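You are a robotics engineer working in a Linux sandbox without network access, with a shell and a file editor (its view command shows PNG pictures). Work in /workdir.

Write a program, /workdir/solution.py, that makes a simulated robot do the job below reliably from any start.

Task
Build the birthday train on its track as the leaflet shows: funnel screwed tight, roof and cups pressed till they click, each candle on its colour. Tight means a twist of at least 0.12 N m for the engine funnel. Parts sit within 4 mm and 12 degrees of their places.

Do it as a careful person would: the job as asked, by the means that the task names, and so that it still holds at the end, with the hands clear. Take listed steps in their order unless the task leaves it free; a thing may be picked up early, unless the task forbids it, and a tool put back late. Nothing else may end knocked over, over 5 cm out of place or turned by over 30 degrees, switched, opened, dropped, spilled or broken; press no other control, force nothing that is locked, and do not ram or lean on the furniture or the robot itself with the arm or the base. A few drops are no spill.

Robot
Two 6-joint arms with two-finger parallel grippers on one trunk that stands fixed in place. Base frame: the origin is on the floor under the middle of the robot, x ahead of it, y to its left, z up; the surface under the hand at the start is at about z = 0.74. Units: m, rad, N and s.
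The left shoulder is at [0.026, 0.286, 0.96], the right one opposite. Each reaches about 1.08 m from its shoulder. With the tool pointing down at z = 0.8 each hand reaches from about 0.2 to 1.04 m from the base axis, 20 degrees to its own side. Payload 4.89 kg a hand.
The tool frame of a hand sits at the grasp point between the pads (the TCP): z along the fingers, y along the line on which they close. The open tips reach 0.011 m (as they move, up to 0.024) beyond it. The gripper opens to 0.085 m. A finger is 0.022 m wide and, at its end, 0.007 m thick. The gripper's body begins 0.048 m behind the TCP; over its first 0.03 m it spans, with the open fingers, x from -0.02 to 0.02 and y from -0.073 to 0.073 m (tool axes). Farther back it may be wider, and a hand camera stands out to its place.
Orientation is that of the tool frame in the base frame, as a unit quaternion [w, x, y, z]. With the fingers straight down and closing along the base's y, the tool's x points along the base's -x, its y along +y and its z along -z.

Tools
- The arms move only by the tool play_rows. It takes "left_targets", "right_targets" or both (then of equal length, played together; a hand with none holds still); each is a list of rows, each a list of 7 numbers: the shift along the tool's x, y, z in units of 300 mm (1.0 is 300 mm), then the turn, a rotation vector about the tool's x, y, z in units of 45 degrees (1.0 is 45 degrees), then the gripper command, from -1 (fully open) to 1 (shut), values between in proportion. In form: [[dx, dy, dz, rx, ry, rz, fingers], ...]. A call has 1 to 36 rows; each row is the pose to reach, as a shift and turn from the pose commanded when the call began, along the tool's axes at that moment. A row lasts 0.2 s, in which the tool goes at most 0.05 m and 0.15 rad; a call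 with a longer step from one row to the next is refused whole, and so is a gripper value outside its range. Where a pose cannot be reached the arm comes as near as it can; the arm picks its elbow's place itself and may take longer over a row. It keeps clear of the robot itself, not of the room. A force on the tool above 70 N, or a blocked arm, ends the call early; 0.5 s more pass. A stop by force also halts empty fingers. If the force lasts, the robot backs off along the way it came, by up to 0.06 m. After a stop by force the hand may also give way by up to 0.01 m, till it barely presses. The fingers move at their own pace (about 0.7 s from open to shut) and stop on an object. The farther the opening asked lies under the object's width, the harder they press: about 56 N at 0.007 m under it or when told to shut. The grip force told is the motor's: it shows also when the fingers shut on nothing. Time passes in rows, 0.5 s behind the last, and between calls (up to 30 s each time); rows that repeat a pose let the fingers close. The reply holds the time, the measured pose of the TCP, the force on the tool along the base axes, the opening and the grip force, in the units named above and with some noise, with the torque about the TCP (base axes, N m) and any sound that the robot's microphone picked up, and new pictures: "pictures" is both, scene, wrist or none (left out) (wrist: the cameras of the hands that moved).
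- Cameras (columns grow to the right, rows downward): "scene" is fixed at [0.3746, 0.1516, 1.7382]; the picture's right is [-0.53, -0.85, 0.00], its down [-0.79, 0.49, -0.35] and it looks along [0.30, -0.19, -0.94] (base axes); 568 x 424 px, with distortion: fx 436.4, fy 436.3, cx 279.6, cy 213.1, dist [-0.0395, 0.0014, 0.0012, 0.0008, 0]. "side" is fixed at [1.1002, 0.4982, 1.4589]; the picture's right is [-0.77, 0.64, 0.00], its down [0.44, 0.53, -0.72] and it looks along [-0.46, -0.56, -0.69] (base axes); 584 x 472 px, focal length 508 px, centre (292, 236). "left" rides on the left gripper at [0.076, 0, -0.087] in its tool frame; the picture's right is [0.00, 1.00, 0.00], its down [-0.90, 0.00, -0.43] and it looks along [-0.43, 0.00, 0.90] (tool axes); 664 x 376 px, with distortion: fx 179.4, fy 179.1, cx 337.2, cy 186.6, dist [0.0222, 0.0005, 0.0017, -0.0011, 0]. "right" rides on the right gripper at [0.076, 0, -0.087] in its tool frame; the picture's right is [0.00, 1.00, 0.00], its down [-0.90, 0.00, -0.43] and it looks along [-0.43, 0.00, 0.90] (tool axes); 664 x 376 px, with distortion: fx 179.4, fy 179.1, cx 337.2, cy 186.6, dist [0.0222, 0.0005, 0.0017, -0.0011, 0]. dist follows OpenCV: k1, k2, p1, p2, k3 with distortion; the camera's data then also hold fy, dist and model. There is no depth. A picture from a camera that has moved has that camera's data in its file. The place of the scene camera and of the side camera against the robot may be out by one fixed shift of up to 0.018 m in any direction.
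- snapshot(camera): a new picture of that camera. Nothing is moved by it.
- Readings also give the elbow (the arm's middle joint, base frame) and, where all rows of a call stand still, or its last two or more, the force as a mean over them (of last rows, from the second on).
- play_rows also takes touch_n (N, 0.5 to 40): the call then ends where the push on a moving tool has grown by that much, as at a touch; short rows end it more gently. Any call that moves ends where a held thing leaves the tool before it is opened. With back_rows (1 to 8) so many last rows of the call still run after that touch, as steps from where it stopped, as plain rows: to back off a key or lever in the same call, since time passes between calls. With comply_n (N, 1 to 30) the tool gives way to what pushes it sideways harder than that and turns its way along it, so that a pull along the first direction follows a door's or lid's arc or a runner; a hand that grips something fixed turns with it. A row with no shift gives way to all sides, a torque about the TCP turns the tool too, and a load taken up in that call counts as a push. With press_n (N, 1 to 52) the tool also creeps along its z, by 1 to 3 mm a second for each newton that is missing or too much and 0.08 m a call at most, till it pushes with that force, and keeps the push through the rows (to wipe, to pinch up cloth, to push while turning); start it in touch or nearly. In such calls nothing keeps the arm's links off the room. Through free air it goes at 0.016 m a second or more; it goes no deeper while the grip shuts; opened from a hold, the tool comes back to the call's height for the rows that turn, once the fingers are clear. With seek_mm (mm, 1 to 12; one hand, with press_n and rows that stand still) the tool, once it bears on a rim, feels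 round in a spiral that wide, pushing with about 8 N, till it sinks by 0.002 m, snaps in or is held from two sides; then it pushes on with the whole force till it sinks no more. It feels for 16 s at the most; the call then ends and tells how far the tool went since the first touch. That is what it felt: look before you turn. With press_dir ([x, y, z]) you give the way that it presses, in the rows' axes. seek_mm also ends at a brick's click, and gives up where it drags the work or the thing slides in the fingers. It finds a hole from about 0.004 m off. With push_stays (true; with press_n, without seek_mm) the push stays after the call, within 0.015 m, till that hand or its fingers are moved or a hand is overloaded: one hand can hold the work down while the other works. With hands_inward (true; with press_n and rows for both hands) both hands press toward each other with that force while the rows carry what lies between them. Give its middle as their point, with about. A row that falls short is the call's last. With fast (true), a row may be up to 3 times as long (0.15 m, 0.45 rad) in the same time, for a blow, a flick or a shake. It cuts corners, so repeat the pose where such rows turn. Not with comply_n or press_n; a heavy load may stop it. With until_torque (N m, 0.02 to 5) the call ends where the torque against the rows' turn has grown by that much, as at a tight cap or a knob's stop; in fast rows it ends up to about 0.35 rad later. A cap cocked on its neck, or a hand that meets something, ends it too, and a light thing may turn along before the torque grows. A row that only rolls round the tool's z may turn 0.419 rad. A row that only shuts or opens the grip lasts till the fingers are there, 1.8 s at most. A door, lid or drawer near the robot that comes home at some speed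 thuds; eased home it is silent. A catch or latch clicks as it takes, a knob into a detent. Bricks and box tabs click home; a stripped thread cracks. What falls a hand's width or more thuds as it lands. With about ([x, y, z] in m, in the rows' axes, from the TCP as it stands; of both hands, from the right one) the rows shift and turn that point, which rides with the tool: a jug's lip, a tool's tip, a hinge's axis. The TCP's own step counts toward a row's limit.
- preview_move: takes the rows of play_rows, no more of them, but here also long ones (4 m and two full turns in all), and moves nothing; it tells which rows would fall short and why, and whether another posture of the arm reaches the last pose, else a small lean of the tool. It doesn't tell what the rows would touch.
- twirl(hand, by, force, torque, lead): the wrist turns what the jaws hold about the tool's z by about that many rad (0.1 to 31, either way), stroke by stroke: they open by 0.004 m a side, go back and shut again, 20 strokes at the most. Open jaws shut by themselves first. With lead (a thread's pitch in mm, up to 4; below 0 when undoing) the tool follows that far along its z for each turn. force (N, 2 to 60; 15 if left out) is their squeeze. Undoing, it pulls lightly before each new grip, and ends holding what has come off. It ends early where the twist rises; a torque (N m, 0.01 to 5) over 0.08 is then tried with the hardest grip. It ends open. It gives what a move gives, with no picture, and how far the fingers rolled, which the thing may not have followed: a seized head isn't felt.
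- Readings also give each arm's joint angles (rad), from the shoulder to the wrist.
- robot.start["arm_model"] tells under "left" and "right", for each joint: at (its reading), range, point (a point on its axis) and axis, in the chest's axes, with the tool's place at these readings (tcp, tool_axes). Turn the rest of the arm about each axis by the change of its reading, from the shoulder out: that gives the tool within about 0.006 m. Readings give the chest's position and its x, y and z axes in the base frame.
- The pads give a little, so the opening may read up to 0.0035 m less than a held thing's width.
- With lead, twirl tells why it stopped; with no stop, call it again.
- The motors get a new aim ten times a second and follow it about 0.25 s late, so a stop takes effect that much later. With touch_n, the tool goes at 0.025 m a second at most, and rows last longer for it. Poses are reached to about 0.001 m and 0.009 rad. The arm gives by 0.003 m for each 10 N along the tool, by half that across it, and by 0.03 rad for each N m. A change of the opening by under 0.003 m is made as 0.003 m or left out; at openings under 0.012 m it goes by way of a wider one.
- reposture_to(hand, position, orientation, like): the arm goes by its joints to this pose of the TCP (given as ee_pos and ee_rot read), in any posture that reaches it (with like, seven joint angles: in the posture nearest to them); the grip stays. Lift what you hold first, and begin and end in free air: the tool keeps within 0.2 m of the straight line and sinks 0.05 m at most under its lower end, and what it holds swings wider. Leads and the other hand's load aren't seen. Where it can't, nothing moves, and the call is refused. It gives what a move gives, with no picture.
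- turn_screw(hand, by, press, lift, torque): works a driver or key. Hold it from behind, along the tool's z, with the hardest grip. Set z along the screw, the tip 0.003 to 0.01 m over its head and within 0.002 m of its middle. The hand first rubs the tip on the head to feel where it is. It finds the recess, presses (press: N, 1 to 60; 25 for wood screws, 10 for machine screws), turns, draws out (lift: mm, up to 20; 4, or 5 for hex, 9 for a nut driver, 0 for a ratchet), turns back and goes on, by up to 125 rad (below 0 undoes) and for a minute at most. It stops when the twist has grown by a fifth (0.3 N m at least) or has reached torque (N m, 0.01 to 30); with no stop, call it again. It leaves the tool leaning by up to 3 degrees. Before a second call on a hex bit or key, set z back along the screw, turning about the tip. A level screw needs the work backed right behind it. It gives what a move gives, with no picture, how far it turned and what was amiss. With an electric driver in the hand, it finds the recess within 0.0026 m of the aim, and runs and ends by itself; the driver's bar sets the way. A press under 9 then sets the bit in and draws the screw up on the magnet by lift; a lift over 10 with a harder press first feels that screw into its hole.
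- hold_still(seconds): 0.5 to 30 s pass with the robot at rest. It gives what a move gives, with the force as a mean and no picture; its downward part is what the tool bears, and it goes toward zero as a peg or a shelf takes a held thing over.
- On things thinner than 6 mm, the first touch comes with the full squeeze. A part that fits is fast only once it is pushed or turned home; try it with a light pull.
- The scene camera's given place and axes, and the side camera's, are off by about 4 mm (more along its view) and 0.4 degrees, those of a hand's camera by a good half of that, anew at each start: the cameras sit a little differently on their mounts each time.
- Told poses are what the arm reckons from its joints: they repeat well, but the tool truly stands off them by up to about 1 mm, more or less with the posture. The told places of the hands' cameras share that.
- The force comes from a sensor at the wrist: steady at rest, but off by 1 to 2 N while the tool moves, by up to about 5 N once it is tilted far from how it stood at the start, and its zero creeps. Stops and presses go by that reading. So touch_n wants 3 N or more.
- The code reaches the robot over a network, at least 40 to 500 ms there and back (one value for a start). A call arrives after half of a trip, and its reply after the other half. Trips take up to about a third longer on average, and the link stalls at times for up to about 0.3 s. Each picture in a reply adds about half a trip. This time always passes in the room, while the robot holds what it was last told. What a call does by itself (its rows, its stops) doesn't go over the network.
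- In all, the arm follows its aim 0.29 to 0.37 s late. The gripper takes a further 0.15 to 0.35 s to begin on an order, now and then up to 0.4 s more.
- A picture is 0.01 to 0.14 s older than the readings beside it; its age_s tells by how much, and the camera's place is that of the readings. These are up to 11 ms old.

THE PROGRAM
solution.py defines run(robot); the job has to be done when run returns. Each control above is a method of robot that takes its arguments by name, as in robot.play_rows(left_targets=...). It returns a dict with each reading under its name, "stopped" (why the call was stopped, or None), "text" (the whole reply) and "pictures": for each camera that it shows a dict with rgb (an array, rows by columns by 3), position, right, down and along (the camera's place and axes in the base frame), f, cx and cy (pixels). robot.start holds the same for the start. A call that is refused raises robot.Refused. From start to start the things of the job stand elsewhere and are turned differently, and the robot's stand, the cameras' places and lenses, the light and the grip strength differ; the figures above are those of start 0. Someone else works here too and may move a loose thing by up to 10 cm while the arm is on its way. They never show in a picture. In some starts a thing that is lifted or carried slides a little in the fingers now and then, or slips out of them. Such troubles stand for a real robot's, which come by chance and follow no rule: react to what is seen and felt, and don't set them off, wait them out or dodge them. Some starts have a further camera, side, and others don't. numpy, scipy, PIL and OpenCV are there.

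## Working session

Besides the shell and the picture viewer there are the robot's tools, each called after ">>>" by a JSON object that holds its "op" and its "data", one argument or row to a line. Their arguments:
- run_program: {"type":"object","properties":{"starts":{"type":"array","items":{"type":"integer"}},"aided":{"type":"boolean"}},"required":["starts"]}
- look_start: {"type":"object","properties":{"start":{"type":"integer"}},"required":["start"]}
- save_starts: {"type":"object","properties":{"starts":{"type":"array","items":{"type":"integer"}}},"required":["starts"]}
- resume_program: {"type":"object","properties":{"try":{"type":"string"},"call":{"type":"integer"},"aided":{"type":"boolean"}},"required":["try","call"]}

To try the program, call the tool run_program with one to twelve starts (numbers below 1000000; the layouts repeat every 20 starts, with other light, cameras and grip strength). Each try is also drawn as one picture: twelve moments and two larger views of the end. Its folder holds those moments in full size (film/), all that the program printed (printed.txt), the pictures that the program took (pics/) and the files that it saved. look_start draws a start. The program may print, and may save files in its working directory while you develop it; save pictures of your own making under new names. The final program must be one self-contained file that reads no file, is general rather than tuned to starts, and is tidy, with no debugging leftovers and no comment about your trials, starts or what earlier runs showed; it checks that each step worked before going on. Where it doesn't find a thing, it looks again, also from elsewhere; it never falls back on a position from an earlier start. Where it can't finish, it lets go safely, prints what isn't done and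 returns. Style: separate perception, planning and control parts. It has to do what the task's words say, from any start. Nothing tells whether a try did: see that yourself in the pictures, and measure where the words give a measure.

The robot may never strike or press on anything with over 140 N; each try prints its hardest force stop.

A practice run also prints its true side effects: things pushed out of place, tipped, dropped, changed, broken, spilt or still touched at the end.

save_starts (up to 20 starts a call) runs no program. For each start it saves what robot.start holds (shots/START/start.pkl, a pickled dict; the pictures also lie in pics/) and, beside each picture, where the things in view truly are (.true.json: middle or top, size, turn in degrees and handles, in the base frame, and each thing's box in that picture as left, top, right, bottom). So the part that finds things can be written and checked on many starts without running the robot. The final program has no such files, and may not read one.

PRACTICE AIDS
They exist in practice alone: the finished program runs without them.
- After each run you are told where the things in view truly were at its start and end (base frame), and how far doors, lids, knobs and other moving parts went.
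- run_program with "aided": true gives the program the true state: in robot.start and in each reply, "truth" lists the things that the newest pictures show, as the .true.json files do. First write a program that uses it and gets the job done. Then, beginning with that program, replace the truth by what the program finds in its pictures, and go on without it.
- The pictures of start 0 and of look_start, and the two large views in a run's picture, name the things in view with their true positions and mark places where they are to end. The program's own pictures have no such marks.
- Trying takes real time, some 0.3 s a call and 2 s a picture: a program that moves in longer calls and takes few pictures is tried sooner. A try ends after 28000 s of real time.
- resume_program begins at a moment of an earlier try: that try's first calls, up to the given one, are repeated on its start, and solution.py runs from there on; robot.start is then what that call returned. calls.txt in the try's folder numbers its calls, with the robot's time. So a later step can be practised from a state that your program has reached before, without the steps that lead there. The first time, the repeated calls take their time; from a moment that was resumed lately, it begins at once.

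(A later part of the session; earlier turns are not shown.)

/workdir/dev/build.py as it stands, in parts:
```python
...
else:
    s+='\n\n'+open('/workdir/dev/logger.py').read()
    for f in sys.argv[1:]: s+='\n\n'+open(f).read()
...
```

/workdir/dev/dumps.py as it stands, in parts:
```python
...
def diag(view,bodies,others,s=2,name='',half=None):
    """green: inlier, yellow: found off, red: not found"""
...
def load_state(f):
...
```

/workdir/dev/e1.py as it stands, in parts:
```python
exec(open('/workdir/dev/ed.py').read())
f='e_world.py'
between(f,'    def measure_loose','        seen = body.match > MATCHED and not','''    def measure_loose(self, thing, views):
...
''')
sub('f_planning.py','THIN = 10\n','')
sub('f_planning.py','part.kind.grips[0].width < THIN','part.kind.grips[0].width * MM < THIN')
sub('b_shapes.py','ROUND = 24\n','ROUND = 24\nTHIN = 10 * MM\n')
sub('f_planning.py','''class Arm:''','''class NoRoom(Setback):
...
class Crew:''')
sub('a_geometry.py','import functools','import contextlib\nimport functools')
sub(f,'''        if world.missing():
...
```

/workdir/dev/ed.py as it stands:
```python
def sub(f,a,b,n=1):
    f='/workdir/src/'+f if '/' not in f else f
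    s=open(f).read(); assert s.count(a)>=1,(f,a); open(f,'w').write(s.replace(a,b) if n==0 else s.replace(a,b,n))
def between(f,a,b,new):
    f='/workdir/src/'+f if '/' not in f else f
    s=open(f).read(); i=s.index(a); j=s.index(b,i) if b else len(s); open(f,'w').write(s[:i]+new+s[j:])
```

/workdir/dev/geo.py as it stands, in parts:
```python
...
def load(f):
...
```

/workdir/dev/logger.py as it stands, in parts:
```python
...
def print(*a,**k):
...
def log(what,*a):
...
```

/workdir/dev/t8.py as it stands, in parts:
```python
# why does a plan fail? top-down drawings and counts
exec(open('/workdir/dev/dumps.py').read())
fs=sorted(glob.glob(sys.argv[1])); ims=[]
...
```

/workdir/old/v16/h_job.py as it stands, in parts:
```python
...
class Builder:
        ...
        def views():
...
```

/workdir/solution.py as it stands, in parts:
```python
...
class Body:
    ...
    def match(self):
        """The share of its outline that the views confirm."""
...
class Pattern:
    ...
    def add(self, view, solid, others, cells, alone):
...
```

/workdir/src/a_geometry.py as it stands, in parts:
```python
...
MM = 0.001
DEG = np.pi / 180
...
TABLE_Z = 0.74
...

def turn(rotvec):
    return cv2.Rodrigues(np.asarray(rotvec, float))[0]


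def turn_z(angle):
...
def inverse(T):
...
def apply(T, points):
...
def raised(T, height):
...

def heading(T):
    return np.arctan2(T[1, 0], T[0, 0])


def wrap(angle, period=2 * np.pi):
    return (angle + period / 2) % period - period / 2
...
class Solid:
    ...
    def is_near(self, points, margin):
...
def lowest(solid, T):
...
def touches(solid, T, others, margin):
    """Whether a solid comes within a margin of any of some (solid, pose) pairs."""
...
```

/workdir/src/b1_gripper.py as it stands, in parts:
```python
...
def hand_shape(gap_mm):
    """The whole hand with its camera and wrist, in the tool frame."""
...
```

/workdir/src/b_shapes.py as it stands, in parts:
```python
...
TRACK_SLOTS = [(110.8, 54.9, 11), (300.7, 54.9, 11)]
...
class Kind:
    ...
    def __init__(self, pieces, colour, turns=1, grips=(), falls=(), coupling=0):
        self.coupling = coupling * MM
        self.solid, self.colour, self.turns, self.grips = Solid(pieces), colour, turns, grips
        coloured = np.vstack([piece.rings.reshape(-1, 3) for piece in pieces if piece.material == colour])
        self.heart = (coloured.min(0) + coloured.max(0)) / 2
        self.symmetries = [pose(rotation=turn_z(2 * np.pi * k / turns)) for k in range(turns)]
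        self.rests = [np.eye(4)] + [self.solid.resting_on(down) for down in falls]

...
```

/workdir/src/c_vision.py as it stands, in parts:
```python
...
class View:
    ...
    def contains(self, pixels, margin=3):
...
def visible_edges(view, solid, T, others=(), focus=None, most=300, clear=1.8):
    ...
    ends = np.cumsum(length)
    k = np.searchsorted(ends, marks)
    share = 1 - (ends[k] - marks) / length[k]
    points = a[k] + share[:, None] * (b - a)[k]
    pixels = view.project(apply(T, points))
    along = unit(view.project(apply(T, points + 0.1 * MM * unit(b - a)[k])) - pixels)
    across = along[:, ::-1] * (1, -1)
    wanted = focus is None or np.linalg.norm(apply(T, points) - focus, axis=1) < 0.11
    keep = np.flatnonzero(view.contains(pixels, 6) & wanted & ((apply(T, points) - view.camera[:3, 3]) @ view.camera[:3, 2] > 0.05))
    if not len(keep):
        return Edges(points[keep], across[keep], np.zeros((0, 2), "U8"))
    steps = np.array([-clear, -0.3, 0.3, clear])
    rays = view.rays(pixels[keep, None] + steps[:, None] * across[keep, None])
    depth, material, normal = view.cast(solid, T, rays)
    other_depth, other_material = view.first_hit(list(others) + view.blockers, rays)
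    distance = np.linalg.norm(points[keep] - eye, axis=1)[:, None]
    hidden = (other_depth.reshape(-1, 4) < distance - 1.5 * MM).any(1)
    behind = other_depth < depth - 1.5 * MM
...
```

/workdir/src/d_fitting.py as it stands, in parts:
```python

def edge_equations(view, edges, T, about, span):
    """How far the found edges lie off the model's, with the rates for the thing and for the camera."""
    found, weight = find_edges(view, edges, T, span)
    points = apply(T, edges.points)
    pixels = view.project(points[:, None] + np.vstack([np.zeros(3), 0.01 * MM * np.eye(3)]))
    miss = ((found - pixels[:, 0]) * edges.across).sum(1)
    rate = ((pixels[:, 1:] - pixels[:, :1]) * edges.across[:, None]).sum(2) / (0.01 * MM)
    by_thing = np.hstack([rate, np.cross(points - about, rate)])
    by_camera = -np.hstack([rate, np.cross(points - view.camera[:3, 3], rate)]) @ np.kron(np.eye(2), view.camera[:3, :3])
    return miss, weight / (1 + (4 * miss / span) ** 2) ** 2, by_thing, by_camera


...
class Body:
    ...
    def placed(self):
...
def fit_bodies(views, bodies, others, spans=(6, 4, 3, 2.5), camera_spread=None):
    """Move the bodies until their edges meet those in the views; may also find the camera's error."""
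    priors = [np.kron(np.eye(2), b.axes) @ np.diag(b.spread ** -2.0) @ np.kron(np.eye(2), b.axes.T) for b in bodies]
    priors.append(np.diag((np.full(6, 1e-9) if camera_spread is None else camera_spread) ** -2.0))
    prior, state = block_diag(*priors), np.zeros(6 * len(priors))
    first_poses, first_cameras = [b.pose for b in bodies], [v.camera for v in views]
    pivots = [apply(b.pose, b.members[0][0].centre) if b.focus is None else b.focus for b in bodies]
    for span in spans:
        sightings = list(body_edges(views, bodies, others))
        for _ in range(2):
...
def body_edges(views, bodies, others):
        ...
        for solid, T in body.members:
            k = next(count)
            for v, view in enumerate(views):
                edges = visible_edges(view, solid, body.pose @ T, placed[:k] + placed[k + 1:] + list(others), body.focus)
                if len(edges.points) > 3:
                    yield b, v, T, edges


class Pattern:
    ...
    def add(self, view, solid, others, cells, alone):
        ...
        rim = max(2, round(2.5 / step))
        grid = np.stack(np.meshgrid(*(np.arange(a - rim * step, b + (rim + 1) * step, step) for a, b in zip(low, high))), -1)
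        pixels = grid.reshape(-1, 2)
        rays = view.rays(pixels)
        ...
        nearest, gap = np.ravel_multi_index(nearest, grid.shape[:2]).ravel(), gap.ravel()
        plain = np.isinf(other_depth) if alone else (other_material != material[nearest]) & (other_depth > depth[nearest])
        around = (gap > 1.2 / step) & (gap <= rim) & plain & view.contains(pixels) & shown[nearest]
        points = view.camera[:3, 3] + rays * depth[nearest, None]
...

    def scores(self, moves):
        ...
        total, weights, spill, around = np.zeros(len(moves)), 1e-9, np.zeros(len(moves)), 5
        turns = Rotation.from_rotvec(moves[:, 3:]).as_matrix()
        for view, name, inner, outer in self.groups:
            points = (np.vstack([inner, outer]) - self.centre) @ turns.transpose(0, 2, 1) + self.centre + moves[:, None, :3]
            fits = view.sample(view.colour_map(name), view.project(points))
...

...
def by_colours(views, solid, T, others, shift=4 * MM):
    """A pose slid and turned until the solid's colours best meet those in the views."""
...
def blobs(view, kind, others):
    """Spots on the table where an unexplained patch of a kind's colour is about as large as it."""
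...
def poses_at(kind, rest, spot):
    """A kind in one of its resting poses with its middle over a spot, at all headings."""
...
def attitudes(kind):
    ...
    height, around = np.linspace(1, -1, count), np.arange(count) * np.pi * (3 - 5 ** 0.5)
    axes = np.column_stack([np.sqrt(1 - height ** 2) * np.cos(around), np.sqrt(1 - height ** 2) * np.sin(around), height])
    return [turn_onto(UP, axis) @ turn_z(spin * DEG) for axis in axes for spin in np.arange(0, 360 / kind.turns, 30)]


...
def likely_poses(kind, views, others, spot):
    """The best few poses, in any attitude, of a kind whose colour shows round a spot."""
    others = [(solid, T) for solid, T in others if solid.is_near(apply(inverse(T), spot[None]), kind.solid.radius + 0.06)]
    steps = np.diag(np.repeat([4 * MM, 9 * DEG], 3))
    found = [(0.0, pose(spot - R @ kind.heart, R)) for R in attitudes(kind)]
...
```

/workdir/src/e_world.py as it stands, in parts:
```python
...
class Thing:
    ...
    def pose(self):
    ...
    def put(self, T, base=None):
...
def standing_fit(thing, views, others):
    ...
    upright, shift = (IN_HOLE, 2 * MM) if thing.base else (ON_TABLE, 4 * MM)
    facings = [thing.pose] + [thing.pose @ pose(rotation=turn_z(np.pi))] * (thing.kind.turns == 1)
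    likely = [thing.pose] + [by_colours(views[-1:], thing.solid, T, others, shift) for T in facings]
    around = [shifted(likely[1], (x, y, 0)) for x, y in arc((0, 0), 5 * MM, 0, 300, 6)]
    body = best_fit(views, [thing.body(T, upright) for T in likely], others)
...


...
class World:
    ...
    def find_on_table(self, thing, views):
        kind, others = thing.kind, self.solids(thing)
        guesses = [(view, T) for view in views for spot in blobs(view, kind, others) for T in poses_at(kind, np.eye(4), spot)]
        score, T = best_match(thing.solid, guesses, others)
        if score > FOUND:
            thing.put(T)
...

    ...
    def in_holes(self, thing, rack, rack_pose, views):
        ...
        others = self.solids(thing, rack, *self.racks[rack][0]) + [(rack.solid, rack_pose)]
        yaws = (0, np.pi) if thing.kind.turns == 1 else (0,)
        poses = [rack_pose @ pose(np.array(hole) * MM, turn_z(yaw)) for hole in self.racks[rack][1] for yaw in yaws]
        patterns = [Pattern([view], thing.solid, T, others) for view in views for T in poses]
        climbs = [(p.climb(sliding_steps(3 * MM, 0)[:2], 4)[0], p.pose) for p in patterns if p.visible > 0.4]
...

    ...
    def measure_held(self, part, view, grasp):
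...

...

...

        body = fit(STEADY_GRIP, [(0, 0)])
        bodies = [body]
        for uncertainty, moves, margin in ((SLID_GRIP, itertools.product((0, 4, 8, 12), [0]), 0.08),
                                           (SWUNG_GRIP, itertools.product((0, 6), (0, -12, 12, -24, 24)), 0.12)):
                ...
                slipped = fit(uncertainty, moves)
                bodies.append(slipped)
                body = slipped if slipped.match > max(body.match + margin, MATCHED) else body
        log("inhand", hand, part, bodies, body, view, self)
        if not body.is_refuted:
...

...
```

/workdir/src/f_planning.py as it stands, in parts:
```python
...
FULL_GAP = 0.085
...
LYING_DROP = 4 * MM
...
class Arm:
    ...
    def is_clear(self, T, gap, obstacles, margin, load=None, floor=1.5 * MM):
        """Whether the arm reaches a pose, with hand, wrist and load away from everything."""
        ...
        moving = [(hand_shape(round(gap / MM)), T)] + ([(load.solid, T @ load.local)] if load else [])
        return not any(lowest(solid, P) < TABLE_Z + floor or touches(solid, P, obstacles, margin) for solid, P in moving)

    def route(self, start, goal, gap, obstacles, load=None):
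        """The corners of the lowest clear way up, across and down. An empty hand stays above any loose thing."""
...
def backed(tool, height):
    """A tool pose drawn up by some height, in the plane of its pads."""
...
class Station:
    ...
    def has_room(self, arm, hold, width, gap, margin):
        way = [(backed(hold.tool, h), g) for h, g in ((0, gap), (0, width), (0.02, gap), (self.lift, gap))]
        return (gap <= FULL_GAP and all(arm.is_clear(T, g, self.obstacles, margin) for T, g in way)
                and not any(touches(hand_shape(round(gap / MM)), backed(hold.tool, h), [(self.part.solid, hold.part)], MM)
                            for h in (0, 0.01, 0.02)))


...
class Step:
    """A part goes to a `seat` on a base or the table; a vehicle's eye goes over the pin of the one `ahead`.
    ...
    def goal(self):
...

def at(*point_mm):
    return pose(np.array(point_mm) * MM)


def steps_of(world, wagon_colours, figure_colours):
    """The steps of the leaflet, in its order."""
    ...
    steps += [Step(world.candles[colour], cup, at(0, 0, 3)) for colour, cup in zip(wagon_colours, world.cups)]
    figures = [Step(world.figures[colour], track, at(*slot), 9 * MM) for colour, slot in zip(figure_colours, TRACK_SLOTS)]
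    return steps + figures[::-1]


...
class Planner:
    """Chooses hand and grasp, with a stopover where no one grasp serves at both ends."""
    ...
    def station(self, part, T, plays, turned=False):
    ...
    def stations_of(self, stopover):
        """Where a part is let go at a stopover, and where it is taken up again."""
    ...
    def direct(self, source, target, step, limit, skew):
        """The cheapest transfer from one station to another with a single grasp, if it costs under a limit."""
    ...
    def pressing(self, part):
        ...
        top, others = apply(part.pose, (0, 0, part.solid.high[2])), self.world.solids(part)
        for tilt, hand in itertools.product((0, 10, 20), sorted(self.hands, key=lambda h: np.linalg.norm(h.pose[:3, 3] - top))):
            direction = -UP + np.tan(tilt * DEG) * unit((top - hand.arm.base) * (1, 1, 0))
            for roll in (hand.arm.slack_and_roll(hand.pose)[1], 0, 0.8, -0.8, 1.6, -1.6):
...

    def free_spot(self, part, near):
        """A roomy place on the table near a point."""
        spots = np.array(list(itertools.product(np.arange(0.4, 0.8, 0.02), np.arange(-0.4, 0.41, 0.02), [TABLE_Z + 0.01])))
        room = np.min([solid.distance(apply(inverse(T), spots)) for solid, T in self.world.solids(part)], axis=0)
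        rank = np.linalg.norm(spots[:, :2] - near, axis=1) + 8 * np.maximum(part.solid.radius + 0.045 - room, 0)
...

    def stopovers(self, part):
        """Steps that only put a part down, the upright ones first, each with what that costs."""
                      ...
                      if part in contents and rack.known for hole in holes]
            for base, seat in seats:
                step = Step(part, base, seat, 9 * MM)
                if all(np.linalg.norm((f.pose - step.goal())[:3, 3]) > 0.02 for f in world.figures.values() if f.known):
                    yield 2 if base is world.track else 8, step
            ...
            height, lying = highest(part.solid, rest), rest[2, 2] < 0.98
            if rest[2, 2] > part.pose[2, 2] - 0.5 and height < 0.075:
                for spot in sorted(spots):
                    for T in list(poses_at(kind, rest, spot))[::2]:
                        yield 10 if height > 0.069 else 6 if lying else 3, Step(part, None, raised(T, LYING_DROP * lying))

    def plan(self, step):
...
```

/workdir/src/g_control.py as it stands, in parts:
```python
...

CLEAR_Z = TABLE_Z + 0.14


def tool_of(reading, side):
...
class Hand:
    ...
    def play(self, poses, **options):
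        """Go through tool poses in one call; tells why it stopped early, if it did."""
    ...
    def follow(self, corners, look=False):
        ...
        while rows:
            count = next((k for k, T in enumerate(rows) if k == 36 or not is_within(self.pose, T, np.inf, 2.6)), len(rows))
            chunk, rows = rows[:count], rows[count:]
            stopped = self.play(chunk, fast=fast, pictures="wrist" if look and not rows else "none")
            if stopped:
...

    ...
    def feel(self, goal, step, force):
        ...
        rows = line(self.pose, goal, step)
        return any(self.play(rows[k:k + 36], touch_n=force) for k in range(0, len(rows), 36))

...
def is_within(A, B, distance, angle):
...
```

View /tmp/why.png

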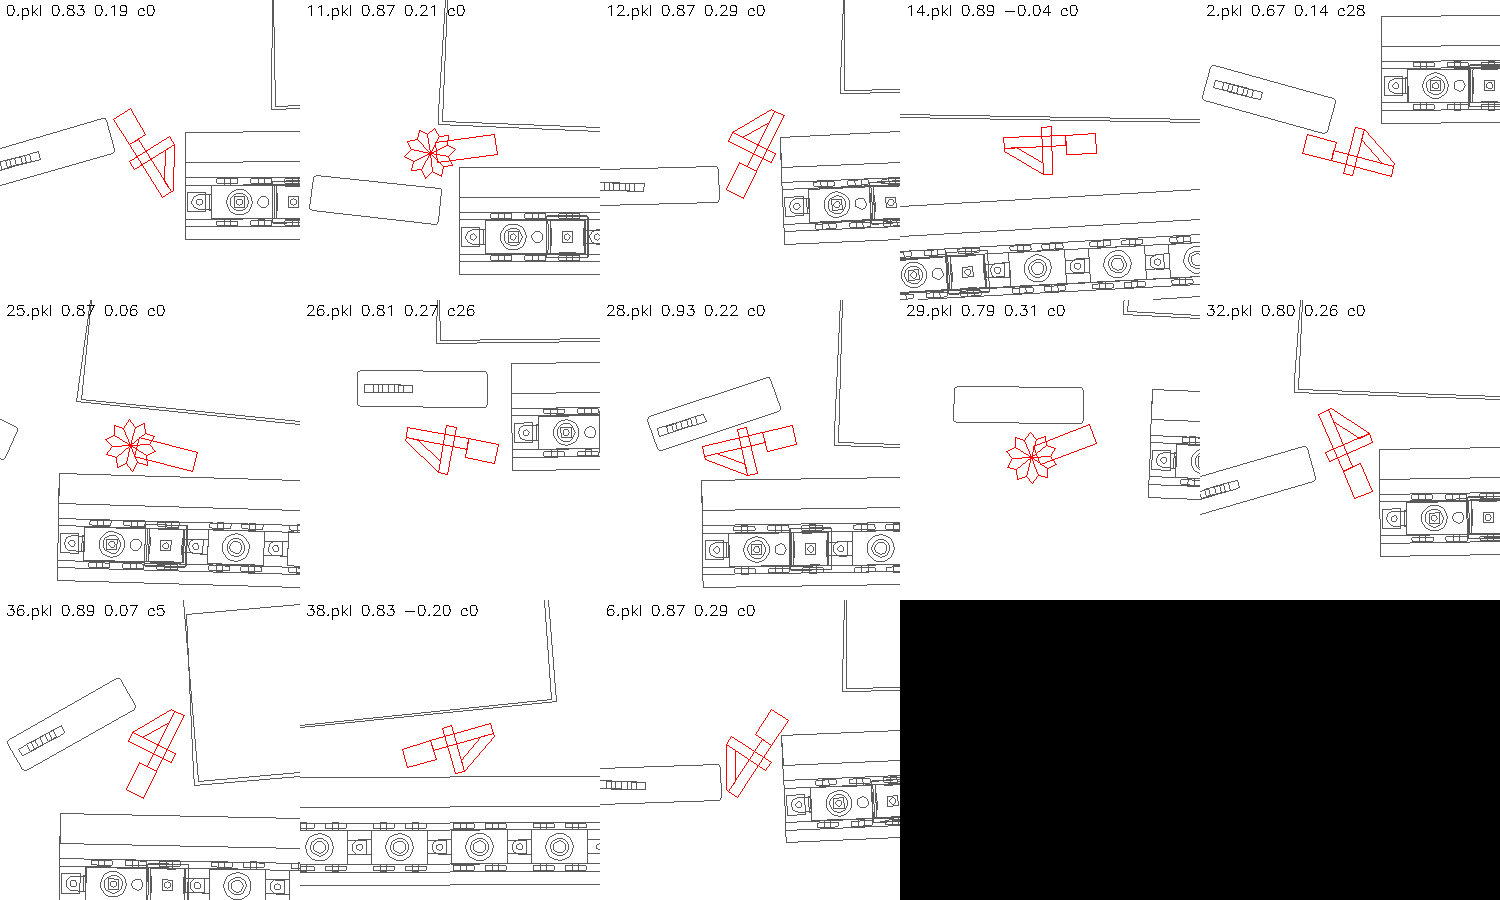

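```bash
cd /workdir && cat > /tmp/e2.py <<'EOF'
exec(open('/workdir/dev/ed.py').read())
sub('f_planning.py','''            for base, seat in seats:
                step = Step(part, base, seat, 9 * MM)
''','''            for (base, seat), facing in itertools.product(seats, kind.facings):
                step = Step(part, base, seat @ facing, 9 * MM)
''')
sub('b_shapes.py','''        self.rests = [np.eye(4)]''','''        self.facings = [np.eye(4)] + [pose(rotation=turn_z(np.pi))] * (turns == 1)
        self.rests = [np.eye(4)]''')
sub('e_world.py','''    facings = [thing.pose] + [thing.pose @ pose(rotation=turn_z(np.pi))] * (thing.kind.turns == 1)
    likely = [thing.pose] + [by_colours(views[-1:], thing.solid, T, others, shift) for T in facings]
''','''    likely = [thing.pose] + [by_colours(views[-1:], thing.solid, thing.pose @ facing, others, shift)
                             for facing in thing.kind.facings]
''')
sub('e_world.py','''        yaws = (0, np.pi) if thing.kind.turns == 1 else (0,)
        poses = [rack_pose @ pose(np.array(hole) * MM, turn_z(yaw)) for hole in self.racks[rack][1] for yaw in yaws]
''','''        poses = [rack_pose @ at(*hole) @ facing for hole in self.racks[rack][1] for facing in thing.kind.facings]
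''')
sub('f_planning.py','''def at(*point_mm):
    return pose(np.array(point_mm) * MM)


''','')
sub('a_geometry.py','''def turn(rotvec):''','''def at(*point_mm):
    return pose(np.array(point_mm) * MM)


def turn(rotvec):''')
EOF
python /tmp/e2.py && python dev/build.py && export OMP_NUM_THREADS=1 && (timeout 560 python dev/t4.py fall-v 1 40 17 > /tmp/f1.txt 2>&1 &  timeout 560 python dev/t4.py plain 1 1 > /tmp/p2.txt 2>&1; wait); cat /tmp/f1.txt | cut -c1-200; diff /tmp/p1.txt /tmp/p2.txt
```

```text
2383 lines
0 9 number 1 [-0.126 -0.039] [0.831 0.19  0.744] 122 ['!!'] 1.1
3 4 number 2 [-0.097 -0.117] [0.815 0.294 0.744] -99 ['!!'] 0.7
5 14 number 1 [ 0.368 -0.028] [ 0.973 -0.207  0.744] -169 ['!!'] 0.4
7 10 number 2 [-0.042 -0.01 ] [0.851 0.209 0.744] -15 ['lx19p4:0/0', 'lx48p8:50/40', 'ly8p0:0/0'] 5.6
8 9 number 2 [-0.135 -0.049] [0.821 0.199 0.744] 31 ['lx48p4:0/0', 'lx48p8:50/40', 'ly8p0:30/30'] 6.5
12 13 number 2 [ 0.034 -0.033] [0.822 0.276 0.744] 160 ['lx19p4:0/0', 'lx48p8:50/40', 'ly8p0:0/0'] 5.8
14 0 number 1 [-0.071 -0.047] [0.813 0.206 0.744] 16 ['!!'] 3.8
15 16 number 2 [ 0.018 -0.042] [0.854 0.121 0.744] 27 ['!!'] 0.9
17 17 number 1 [-0.001 -0.106] [0.82  0.235 0.744] 119 ['!!'] 1.0
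20 5 number 1 [ 0.058 -0.044] [0.876 0.07  0.744] 0 ['!!'] 3.8
22 5 number 2 [ 0.004 -0.035] [0.886 0.123 0.744] 14 ['lx19p4:0/0', 'lx48p8:50/40', 'ly8p0:30/30'] 6.9
24 7 number 2 [-0.078  0.02 ] [0.945 0.209 0.744] -173 ['lx19p4:0/0', 'lx48p8:50/40', 'ly8p0:30/30'] 6.6
28 12 number 1 [-0.043 -0.178] [0.743 0.138 0.744] -84 ['lx19p4:0/0', 'lx48p8:50/40', 'ry8p0:10/10'] 7.1
29 0 number 2 [-0.061 -0.037] [0.825 0.198 0.744] -91 ['lx48p4:0/0', 'lx48p8:50/40', 'ly8p0:30/30'] 7.1
30 3 number 2 [-0.057  0.021] [0.875 0.075 0.744] 166 ['!!'] 4.2
31 5 number 1 [ 0.133 -0.031] [ 0.888 -0.006  0.744] 162 ['!!'] 2.2
32 7 number 1 [ 0.068 -0.034] [0.877 0.07  0.744] 10 ['!!'] 0.9
33 13 number 1 [ 0.037 -0.046] [0.809 0.274 0.744] 148 ['!!'] 1.1
34 17 number 2 [-0.01  -0.098] [0.827 0.244 0.744] -75 ['lx19p4:0/0', 'lx48p8:50/40', 'ly8p0:20/20'] 6.5
35 5 number 1 [ 0.042 -0.043] [0.877 0.086 0.744] -5 ['!!'] 3.7
37 13 number 2 [ 0.044 -0.08 ] [0.775 0.268 0.744] 68 ['lx19p8:0/0', 'lx48p8:50/40', 'ly8p0:0/0'] 6.8
38 12 number 2 [-0.081 -0.153] [0.768 0.176 0.744] -59 ['lx19p8:30/30', 'lx48p8:50/40', 'ry8p0:10/10'] 6.8
39 1 number 2 [ 0.042 -0.059] [0.767 0.215 0.744] 44 ['!!'] 0.9
('number', np.int64(1)) n 10 ok 1 transfers 1.2 cpu 2.5 max 7.1
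('number', np.int64(2)) n 13 ok 9 transfers 2.4 cpu 5.0 max 7.1
```

```bash
cd /workdir && cat > /tmp/d1.py <<'EOF'
exec(open('/workdir/dev/dumps.py').read())
for i in (14,20,30,35):
    sf,k,T=pickle.load(open(f'/tmp/fail_fall-v_1_{i}.pkl','rb')); w,N,H,steps=load_state(sf); P=Planner(w,H)
    for s in steps[:k]: s.part.put(s.goal(),s.base)
    s=steps[k]; t=s.part; t.put(T); st=P.station(t,T,P.TAKING); tg=P.station(t,s.goal(),P.LEAVING)
    SS=[(e,o,*P.stations_of(o)) for e,o in P.stopovers(t)]
    print(i,[(e,(o.base.name if o.base else '')[:1],round(o.seat[2,2],1),round(o.seat[2,1],1), bool(P.direct(st,a,o,99,True)), bool(P.direct(d,tg,s,99,False))) for e,o,a,d in SS if e!=6 or P.direct(st,a,o,99,True)])
    for e,o,a,d in SS:
        if e==6 and P.direct(st,a,o,99,True): print('   ',o.seat[:2,3].round(2),round(heading(o.seat)/DEG),[bool(P.direct(d,a2,o2,99,False)) for e2,o2,a2,d2 in SS if e2!=6])
EOF
export OMP_NUM_THREADS=1; python /tmp/d1.py 2>&1 | sed 's/np.float64//g' | cut -c1-900
```

```text
14 [(2, 't', (1.0), (0.0), False, True), (2, 't', (1.0), (0.0), False, True), (2, 't', (1.0), (0.0), False, True), (2, 't', (1.0), (0.0), False, True), (8, 'f', (1.0), (0.0), False, True), (8, 'f', (1.0), (0.0), False, True), (6, '', (0.0), (-1.0), True, False), (6, '', (0.0), (-1.0), True, False), (6, '', (0.0), (-1.0), True, False), (6, '', (0.0), (-1.0), True, False), (6, '', (0.0), (-1.0), True, False), (6, '', (0.0), (-1.0), True, False), (6, '', (0.0), (-1.0), True, False), (6, '', (0.0), (-1.0), True, False), (6, '', (0.0), (-1.0), True, False), (6, '', (0.0), (-1.0), True, False), (6, '', (0.0), (-1.0), True, False), (6, '', (0.0), (-1.0), True, False), (6, '', (0.0), (-1.0), True, False), (6, '', (0.0), (-1.0), True, False), (6, '', (0.0), (-1.0), True, False),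 (6, '', (0.0), (-1.0), True, False)]
    [ 0.55 -0.05] 0 [False, False, False, False, False, False]
    [ 0.58 -0.03] 45 [False, False, False, False, False, False]
    [0.59 0.01] 90 [False, False, False, False, False, False]
    [0.57 0.04] 135 [False, False, False, False, False, False]
    [0.53 0.05] 180 [False, False, False, False, False, False]
    [0.5  0.03] -135 [False, False, False, False, False, False]
    [ 0.49 -0.01] -90 [False, False, False, False, False, False]
    [ 0.51 -0.04] -45 [False, False, False, False, False, False]
    [0.55 0.15] 0 [False, False, False, False, False, False]
    [0.58 0.17] 45 [False, False, False, False, False, False]
    [0.59 0.21] 90 [False, False, False, False, False, False]
    [0.57 0.24] 135 [False, False, False, False, False, False]
    [0.53 0.25] 180 [False, False, False, False, False, False]
    [0.5  0.23] -135 [False, False, False, False, False, False]
    [0.49 0.19] -90 [False, False, False, False, False, False]
    [0.51 0.16] -45 [False, False, False, False, False, False]
20 [(2, 't', (1.0), (0.0), False, True), (2, 't', (1.0), (0.0), False, True), (2, 't', (1.0), (0.0), False, True), (2, 't', (1.0), (0.0), False, True), (8, 'f', (1.0), (0.0), False, True), (8, 'f', (1.0), (0.0), False, True), (6, '', (0.0), (-1.0), True, False), (6, '', (0.0), (-1.0), True, False), (6, '', (0.0), (-1.0), True, False), (6, '', (0.0), (-1.0), True, False), (6, '', (0.0), (-1.0), True, False), (6, '', (0.0), (-1.0), True, False), (6, '', (0.0), (-1.0), True, False), (6, '', (0.0), (-1.0), True, False), (6, '', (0.0), (-1.0), True, False), (6, '', (0.0), (-1.0), True, False), (6, '', (0.0), (-1.0), True, False), (6, '', (0.0), (-1.0), True, False), (6, '', (0.0), (-1.0), True, False), (6, '', (0.0), (-1.0), True, False), (6, '', (0.0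), (-1.0), True, False), (6, '', (0.0), (-1.0), True, False)]
    [ 0.55 -0.05] 0 [False, False, False, False, False, False]
    [ 0.58 -0.03] 45 [False, False, False, False, False, False]
    [0.59 0.01] 90 [False, False, False, False, False, False]
    [0.57 0.04] 135 [False, False, False, False, False, False]
    [0.53 0.05] 180 [False, False, False, False, False, False]
    [0.5  0.03] -135 [False, False, False, False, False, False]
    [ 0.49 -0.01] -90 [False, False, False, False, False, False]
    [ 0.51 -0.04] -45 [False, False, False, False, False, False]
    [0.55 0.01] 0 [False, False, False, False, False, False]
    [0.58 0.03] 45 [False, False, False, False, False, False]
    [0.59 0.07] 90 [False, False, False, False, False, False]
    [0.57 0.1 ] 135 [False, False, False, False, False, False]
    [0.53 0.11] 180 [False, False, False, False, False, False]
    [0.5  0.09] -135 [False, False, False, False, False, False]
    [0.49 0.05] -90 [False, False, False, False, False, False]
    [0.51 0.02] -45 [False, False, False, False, False, False]
30 [(2, 't', (1.0), (0.0), False, True), (2, 't', (1.0), (0.0), False, True), (2, 't', (1.0), (0.0), False, True), (2, 't', (1.0), (0.0), False, True), (8, 'f', (1.0), (0.0), False, False), (8, 'f', (1.0), (0.0), False, True), (6, '', (0.0), (1.0), True, False), (6, '', (0.0), (1.0), True, False), (6, '', (0.0), (1.0), True, False), (6, '', (0.0), (1.0), True, False), (6, '', (0.0), (1.0), True, False), (6, '', (0.0), (1.0), True, False), (6, '', (0.0), (1.0), True, False), (6, '', (0.0), (1.0), True, False), (6, '', (0.0), (1.0), True, False), (6, '', (0.0), (1.0), True, False), (6, '', (0.0), (1.0), True, False), (6, '', (0.0), (1.0), True, False), (6, '', (0.0), (1.0), True, False), (6, '', (0.0), (1.0), True, False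), (6, '', (0.0), (1.0), True, False), (6, '', (0.0), (1.0), True, False)]
    [0.53 0.05] 0 [False, False, False, False, False, False]
    [0.49 0.04] 45 [False, False, False, False, False, False]
    [0.47 0.01] 90 [False, False, False, False, False, False]
    [ 0.48 -0.03] 135 [False, False, False, False, False, False]
    [ 0.51 -0.05] 180 [False, False, False, False, False, False]
    [ 0.55 -0.04] -135 [False, False, False, False, False, False]
    [ 0.57 -0.01] -90 [False, False, False, False, False, False]
    [0.56 0.03] -45 [False, False, False, False, False, False]
    [0.53 0.13] 0 [False, False, False, False, False, False]
    [0.49 0.12] 45 [False, False, False, False, False, False]
    [0.47 0.09] 90 [False, False, False, False, False, False]
    [0.48 0.05] 135 [False, False, False, False, False, False]
    [0.51 0.03] 180 [False, False, False, False, False, False]
    [0.55 0.04] -135 [False, False, False, False, False, False]
    [0.57 0.07] -90 [False, False, False, False, False, False]
    [0.56 0.11] -45 [False, False, False, False, False, False]
35 [(2, 't', (1.0), (0.0), False, True), (2, 't', (1.0), (0.0), False, True), (2, 't', (1.0), (0.0), False, True), (2, 't', (1.0), (0.0), False, True), (8, 'f', (1.0), (0.0), False, True), (8, 'f', (1.0), (0.0), False, True), (6, '', (0.0), (-1.0), True, False), (6, '', (0.0), (-1.0), True, False), (6, '', (0.0), (-1.0), True, False), (6, '', (0.0), (-1.0), True, False), (6, '', (0.0), (-1.0), True, False), (6, '', (0.0), (-1.0), True, False), (6, '', (0.0), (-1.0), True, False), (6, '', (0.0), (-1.0), True, False), (6, '', (0.0), (-1.0), True, False), (6, '', (0.0), (-1.0), True, False), (6, '', (0.0), (-1.0), True, False), (6, '', (0.0), (-1.0), True, False), (6, '', (0.0), (-1.0), True, False), (6, '', (0.0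), (-1.0), True, False), (6, '', (0.0), (-1.0), True, False), (6, '', (0.0), (-1.0), True, False)]
    [ 0.55 -0.05] 0 [False, False, False, False, False, False]
    [ 0.58 -0.03] 45 [False, False, False, False, False, False]
    [0.59 0.01] 90 [False, False, False, False, False, False]
    [0.57 0.04] 135 [False, False, False, False, False, False]
    [0.53 0.05] 180 [False, False, False, False, False, False]
    [0.5  0.03] -135 [False, False, False, False, False, False]
    [ 0.49 -0.01] -90 [False, False, False, False, False, False]
    [ 0.51 -0.04] -45 [False, False, False, False, False, False]
    [0.55 0.03] 0 [False, False, False, False, False, False]
    [0.58 0.05] 45 [False, False, False, False, False, False]
    [0.59 0.09] 90 [False, False, False, False, False, False]
    [0.57 0.12] 135 [False, False, False, False, False, False]
    [0.53 0.13] 180 [False, False, False, False, False, False]
    [0.5  0.11] -135 [False, False, False, False, False, False]
    [0.49 0.07] -90 [False, False, False, False, False, False]
    [0.51 0.04] -45 [False, False, False, False, False, False]
```

```bash
cd /workdir && awk 'length>120{print FILENAME": "FNR": "length}' src/*.py; python - <<'EOF'
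import re,glob,ast
s=''.join(open(f).read() for f in sorted(glob.glob('/workdir/src/*.py')))
s=''.join(l for l in s.splitlines(True) if not re.match(r'\s*log\(',l))
t=ast.parse(s); names=set()
for n in ast.walk(t):
    if isinstance(n,(ast.FunctionDef,ast.ClassDef)): names.add(n.name)
    if isinstance(n,ast.Name) and isinstance(n.ctx,ast.Store): names.add(n.id)
    if isinstance(n,ast.Attribute) and isinstance(n.ctx,ast.Store): names.add(n.attr)
    if isinstance(n,ast.arg): names.add(n.arg)
print([n for n in names if len(re.findall(r'\b'+n+r'\b',s))<2])
EOF
python -m pyflakes solution.py 2>&1 | head; cat dev/logger.py | head -80
```

```text
src/c_vision.py: 153: 132
src/d_fitting.py: 11: 121
src/d_fitting.py: 89: 121
src/d_fitting.py: 114: 125
src/d_fitting.py: 127: 122
src/d_fitting.py: 139: 124
src/d_fitting.py: 262: 122
src/d_fitting.py: 278: 122
src/e_world.py: 117: 126
src/f_planning.py: 84: 121
src/f_planning.py: 221: 122
src/f_planning.py: 266: 122
src/f_planning.py: 320: 128
src/f_planning.py: 331: 123
src/f_planning.py: 353: 122
src/g_control.py: 103: 123
['run', 'heading']
python3.13: No module named pyflakes
import pickle, time
_N=[0]
_print=print
def print(*a,**k):
    with open('log.txt','a') as f: _print(*a,file=f)
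    if str(a[0]).startswith(('Setback','Not done','Done','Giving')): _print(*a)
def _f(v,k=1000,d=2): return '('+' '.join(f'{x*k:.{d}f}' for x in v)+')'
def _d(A,B):
    return _f(A[:3,3]-B[:3,3])+_f(rotvec_of(A[:3,:3]@B[:3,:3].T),57.3)
def _ov(view,placed,centre,half=70,s=3,name=''):
    pts=[]
    for i,(so,T) in enumerate(placed):
        if np.linalg.norm(apply(T,so.centre)-centre)>so.radius+.06: continue
        e=visible_edges(view,so,T,placed[:i]+placed[i+1:],most=400)
        if len(e.points): pts.append(view.project(apply(T,e.points)))
    c=view.project(np.array(centre)); lo=np.clip(c-half,0,np.maximum(view.size-2*half,0)).astype(int); hi=lo+2*half
    im=np.clip(view.rgb[lo[1]:hi[1],lo[0]:hi[0],::-1]*150,0,255).astype(np.uint8)
    im=cv2.resize(im,None,fx=s,fy=s,interpolation=cv2.INTER_CUBIC)
    for P in pts:
        for u in ((P-lo+.5)*s-.5).round().astype(int):
            if 0<=u[0]<im.shape[1] and 0<=u[1]<im.shape[0]: im[u[1],u[0]]=(0,255,0)
    cv2.putText(im,name,(2,12),0,0.45,(0,0,255),1)
    return im
def _save(name,views,placed,centre,**k):
    _N[0]+=1
    cv2.imwrite(f'ov{_N[0]:03d}_{name.replace(" ","_")}.jpg',np.hstack([_ov(v,placed,centre,name=name,**k) for v in views]))
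def _extra(hand):
    t=hand.link.reading['text'].split('\n')
    return ' | '.join(l for l in t if not l.startswith(('left','right','chest','t:'))).replace("the force on the tool changed by as much as was asked; the commanded pose now lies on the row's line, as far along as the tool got",'touch')[:300]
_fit=fit_bodies; LAST={}
def fit_bodies(views,bodies,*a,**k):
    old=[b.pose for b in bodies]; r=_fit(views,bodies,*a,**k)
    LAST['fit']=' '.join(f'm{b.match:.2f}{_d(b.pose,o)}' for b,o in zip(bodies,old)); return r
_bf=best_fit
def best_fit(views,gs,*a,**k):
    old=[b.pose for b in gs]; r=_bf(views,gs,*a,**k)
    LAST['fit']=' '.join(f'*m{b.match:.2f}{_d(b.pose,o)}' if b is r else f'm{b.match:.2f}' for b,o in zip(gs,old)); return r
def log(what,*a):
    if what=='calibrate':
        hand,target,views,e=a; print('CAL',hand.side,target.name,LAST['fit'],e is not None and _f(e[:3,3])+_f(rotvec_of(e),57.3))
    elif what=='leaflet':
        print('LEAF',a[1],LAST['fit']); _dump('leaf',[a[0]],a[2])
    elif what=='setback':
        b=LAST['b']; b.hands=b.crew.hands; print('  SETBACK call',CALLS[0],'t',b.link.reading['t'],[(h.side,h.load and h.load.name,_f(h.pose[:3,3],1,3),h.gap,h.asked_gap) for h in b.hands],_extra(b.hands[0]))
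    elif what=='survey': print('SURVEY missing',[t.name for t in a[0].missing()])
    elif what=='search':
        print('  search missing',[t.name for t in a[0].missing()]); _dump('search',[a[2]],a[0])
    elif what=='rack': print('    rack',a[0].name,_f(a[1][:3,3],1,3),'%.2f %.2f'%a[2:])
    elif what=='spot': print('    spot',_f(a[0],1,3),'%.3f'%a[1])
    elif what=='anyhow':
        t,views,bodies,merits,spot,world=a; o=np.argsort(merits)[::-1]
        print('  anyhow',t.name,len(views),*['%.2f/%.2f up%.2f'%(merits[k],bodies[k].match,bodies[k].pose[2,2]) for k in o[:5]],len(o) and _f(apply(bodies[o[0]].pose,t.solid.centre),1,3),'cpu %.0f'%time.process_time(),flush=True)
        _save('anyhow '+t.name,views,world.solids(t)+(bodies[o[0]].placed() if len(o) else []),spot,half=50); _dump('anyhow',views,world,(t.name,spot,len(o) and bodies[o[0]].pose))
    elif what=='move':
        if VERBOSE: print('    move',_d(a[0].pose,a[1]))
    elif what=='pick':
        part,views,seen,world=a; print('--',part.name,'seen',seen,LAST['fit'],_f(part.pose[:3,3],1,3)); _save('pick '+part.name,views,world.solids(),part.middle); _dump('pick',views,world)
    elif what=='grip':
        hand,tr=a; print('  grip',hand.side,tr.grasp.grip.axis,'tilt %.0f gap %.1f'%(np.degrees(np.arccos(min(1,-hand.pose[2,2]))),hand.gap*1000),'F',_f(hand.force,1,1),'N',hand.link.reading[hand.side+'_grasp_force'],'' if tr.step.base else 'STOPOVER')
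    elif what=='inhand':
        hand,part,bodies,body,view,world=a; d=inverse(hand.pose); c=pose(part.solid.centre)
        print('  inhand',*['%sm%.2f%s'%('*'*(b is body),b.match,_d(d@b.pose@c,part.local@c)) for b in bodies],'gap %.1f'%(hand.gap*1000)); _save('inhand '+part.name,[view],body.placed()+world.solids(part),part.middle); _dump('inhand',[view],world,hand.pose)
    elif what=='target':
        step,views,seen,world=a; print('  target',seen,LAST['fit']); _save('target '+step.part.name,views,world.solids(step.part),step.goal()[:3,3]); _dump('target',views,world)
    elif what in('felt','sought','pressed','twirled'):
        hand,T=a[:2]; r=hand.link.reading; print('  '+what,_d(hand.pose,T),'F',_f(hand.force,1,1),'M',r[hand.side+'_wrist_torque'],'gap %.1f'%(hand.gap*1000),_extra(hand))
    elif what=='placed':
        p,b,views,world=a; c=pose(p.solid.centre); print('  placed' if len(views)<3 else '  final',p.name,'m%.2f'%b.match,'REFUTED'*int(b.is_refuted),_d(inverse(world.track.pose)@b.pose@c,inverse(world.track.pose)@p.pose@c),_f((inverse(world.track.pose)@b.pose)[:2,3],d=1) if p.kind.coupling else '')
        if len(views)<3: _save('placed '+p.name,views,world.solids(p)+b.placed(),p.middle); _dump('placed',views,world)
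    elif what=='inspect':
        _dump('inspect',a[2],a[0]); _save('inspect',a[2],a[0].solids(),apply(a[0].track.pose,(.22,0,0)),half=180,s=1)
    elif what=='begin':
        b=a[0]; steps=b.steps; b.hands=b.crew.hands
        if LAST.get('call')==CALLS[0]: return
        LAST['call']=CALLS[0]; print('  t',b.link.reading['t'],'cpu %.0f'%time.process_time(),'call',CALLS[0],flush=True)
        pickle.dump(dict(world=_state(b.world),hands=[(h.arm.__dict__,h.mount,h.told_mount,h.home,h.asked_gap) for h in b.hands],
            done=[s.done for s in steps],orders=([s.part.name.split()[0] for s in steps[5:9]],[s.part.kind.colour for s in steps[:-3:-1]])),open(f'state{CALLS[0]}.pkl','wb'))
VERBOSE=0; CALLS=[0]
def _state(world): return {t.name:(getattr(t.base,'name',getattr(t.base,'side',None)),t.local,t.pose if t.known else None,t.firm,None) for t in world.things}
def _dump(name,views,world,extra=None):
```

```bash
cd /workdir && cat > /tmp/e3.py <<'EOF'
exec(open('/workdir/dev/ed.py').read())
sub('a_geometry.py','''def heading(T):
    return np.arctan2(T[1, 0], T[0, 0])


''','')
open('/workdir/dev/logger.py','a').write('\ndef heading(T): return np.arctan2(T[1, 0], T[0, 0])\n')
sub('c_vision.py','''    keep = np.flatnonzero(view.contains(pixels, 6) & wanted & ((apply(T, points) - view.camera[:3, 3]) @ view.camera[:3, 2] > 0.05))
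''','''    ahead = apply(inverse(view.camera) @ T, points)[:, 2] > 0.05
    keep = np.flatnonzero(view.contains(pixels, 6) & wanted & ahead)
''')
sub('d_fitting.py','''    by_camera = -np.hstack([rate, np.cross(points - view.camera[:3, 3], rate)]) @ np.kron(np.eye(2), view.camera[:3, :3])
''','''    by_camera = -np.hstack([rate, np.cross(points - view.camera[:3, 3], rate)]) @ twice(view.camera[:3, :3])
''')
sub('d_fitting.py','''def edge_equations(''','''def twice(R):
    """A rotation for six-vectors that are made of a shift and a turn."""
    return np.kron(np.eye(2), R)


def edge_equations(''')
sub('d_fitting.py','''[np.kron(np.eye(2), b.axes) @ np.diag(b.spread ** -2.0) @ np.kron(np.eye(2), b.axes.T) for b in bodies]''','''[twice(b.axes) @ np.diag(b.spread ** -2.0) @ twice(b.axes.T) for b in bodies]''')
sub('d_fitting.py','''            k = next(count)
            for v, view in enumerate(views):
                edges = visible_edges(view, solid, body.pose @ T, placed[:k] + placed[k + 1:] + list(others), body.focus)
''','''            k = next(count)
            rest = placed[:k] + placed[k + 1:] + list(others)
            for v, view in enumerate(views):
                edges = visible_edges(view, solid, body.pose @ T, rest, body.focus)
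''')
sub('d_fitting.py','''        grid = np.stack(np.meshgrid(*(np.arange(a - rim * step, b + (rim + 1) * step, step) for a, b in zip(low, high))), -1)
''','''        lines = [np.arange(a - rim * step, b + (rim + 1) * step, step) for a, b in zip(low, high)]
        grid = np.stack(np.meshgrid(*lines), -1)
''')
sub('d_fitting.py','''        plain = np.isinf(other_depth) if alone else (other_material != material[nearest]) & (other_depth > depth[nearest])
''','''        unlike = (other_material != material[nearest]) & (other_depth > depth[nearest])
        plain = np.isinf(other_depth) if alone else unlike
''')
sub('d_fitting.py','''        turns = Rotation.from_rotvec(moves[:, 3:]).as_matrix()
''','''        turns = Rotation.from_rotvec(moves[:, 3:]).as_matrix().transpose(0, 2, 1)
''')
sub('d_fitting.py','''@ turns.transpose(0, 2, 1) + self.centre''','''@ turns + self.centre''')
sub('d_fitting.py','''    axes = np.column_stack([np.sqrt(1 - height ** 2) * np.cos(around), np.sqrt(1 - height ** 2) * np.sin(around), height])
''','''    radius = np.sqrt(1 - height ** 2)
    axes = np.column_stack([radius * np.cos(around), radius * np.sin(around), height])
''')
sub('d_fitting.py','''    others = [(solid, T) for solid, T in others if solid.is_near(apply(inverse(T), spot[None]), kind.solid.radius + 0.06)]
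''','''    reach = kind.solid.radius + 0.06
    others = [(solid, T) for solid, T in others if solid.is_near(apply(inverse(T), spot[None]), reach)]
''')
sub('e_world.py','''        guesses = [(view, T) for view in views for spot in blobs(view, kind, others) for T in poses_at(kind, np.eye(4), spot)]
''','''        guesses = [(view, T) for view in views for spot in blobs(view, kind, others)
                   for T in poses_at(kind, np.eye(4), spot)]
''')
sub('f_planning.py','''        return not any(lowest(solid, P) < TABLE_Z + floor or touches(solid, P, obstacles, margin) for solid, P in moving)
''','''        return not any(lowest(solid, P) < TABLE_Z + floor or touches(solid, P, obstacles, margin)
                       for solid, P in moving)
''')
sub('f_planning.py','''        return (gap <= FULL_GAP and all(arm.is_clear(T, g, self.obstacles, margin) for T, g in way)
                and not any(touches(hand_shape(round(gap / MM)), backed(hold.tool, h), [(self.part.solid, hold.part)], MM)
                            for h in (0, 0.01, 0.02)))
''','''        opened, itself = hand_shape(round(gap / MM)), [(self.part.solid, hold.part)]
        return (gap <= FULL_GAP and all(arm.is_clear(T, g, self.obstacles, margin) for T, g in way)
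                and not any(touches(opened, backed(hold.tool, h), itself, 1 * MM) for h in (0, 0.01, 0.02)))
''')
sub('f_planning.py','''    figures = [Step(world.figures[colour], track, at(*slot), 9 * MM) for colour, slot in zip(figure_colours, TRACK_SLOTS)]
    return steps + figures[::-1]
''','''    slots = list(zip(figure_colours, TRACK_SLOTS))
    return steps + [Step(world.figures[colour], track, at(*slot), 9 * MM) for colour, slot in reversed(slots)]
''')
sub('f_planning.py','''        for tilt, hand in itertools.product((0, 10, 20), sorted(self.hands, key=lambda h: np.linalg.norm(h.pose[:3, 3] - top))):
''','''        hands = sorted(self.hands, key=lambda hand: np.linalg.norm(hand.pose[:3, 3] - top))
        for tilt, hand in itertools.product((0, 10, 20), hands):
''')
sub('f_planning.py','''        spots = np.array(list(itertools.product(np.arange(0.4, 0.8, 0.02), np.arange(-0.4, 0.41, 0.02), [TABLE_Z + 0.01])))
''','''        spots = np.array([(x, y, TABLE_Z + 0.01) for x in np.arange(0.4, 0.8, 0.02) for y in np.arange(-0.4, 0.41, 0.02)])
''')
sub('f_planning.py','''        spots = np.array([(x, y, TABLE_Z + 0.01) for x in np.arange(0.4, 0.8, 0.02) for y in np.arange(-0.4, 0.41, 0.02)])
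''','''        xs, ys = np.arange(0.4, 0.8, 0.02), np.arange(-0.4, 0.41, 0.02)
        spots = np.array([(x, y, TABLE_Z + 0.01) for x in xs for y in ys])
''')
sub('f_planning.py','''                        yield 10 if height > 0.069 else 6 if lying else 3, Step(part, None, raised(T, LYING_DROP * lying))
''','''                        yield extra, Step(part, None, raised(T, LYING_DROP * lying))
''')
sub('f_planning.py','''            if rest[2, 2] > part.pose[2, 2] - 0.5 and height < 0.075:
''','''            extra = 10 if height > 0.069 else 6 if lying else 3
            if rest[2, 2] > part.pose[2, 2] - 0.5 and height < 0.075:
''')
sub('g_control.py','''            count = next((k for k, T in enumerate(rows) if k == 36 or not is_within(self.pose, T, np.inf, 2.6)), len(rows))
            chunk, rows = rows[:count], rows[count:]
''','''            chunk = list(itertools.takewhile(lambda T: is_within(self.pose, T, np.inf, 2.6), rows[:MOST_ROWS]))
            rows = rows[len(chunk):]
''')
sub('g_control.py','''CLEAR_Z = TABLE_Z + 0.14
''','''CLEAR_Z = TABLE_Z + 0.14
MOST_ROWS = 36
''')
sub('g_control.py','''        return any(self.play(rows[k:k + 36], touch_n=force) for k in range(0, len(rows), 36))''','''        return any(self.play(rows[k:k + MOST_ROWS], touch_n=force) for k in range(0, len(rows), MOST_ROWS))''')
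sub('e_world.py','''        bodies = [body]
''','''        log("fit", body)
''')
sub('e_world.py','''                bodies.append(slipped)
''','''                log("refit", slipped)
''')
sub('e_world.py','''log("inhand", hand, part, bodies, body, view, self)''','''log("inhand", hand, part, body, view, self)''')
sub('/workdir/dev/logger.py','''    elif what=='inhand':
        hand,part,bodies,body,view,world=a;''','''    elif what=='fit': LAST['bodies']=[a[0]]
    elif what=='refit': LAST['bodies'].append(a[0])
    elif what=='inhand':
        hand,part,body,view,world=a; bodies=LAST['bodies'];''')
EOF
python /tmp/e3.py && awk 'length>120{print FILENAME": "FNR": "length}' src/*.py; python dev/build.py
```

```text
2400 lines
```

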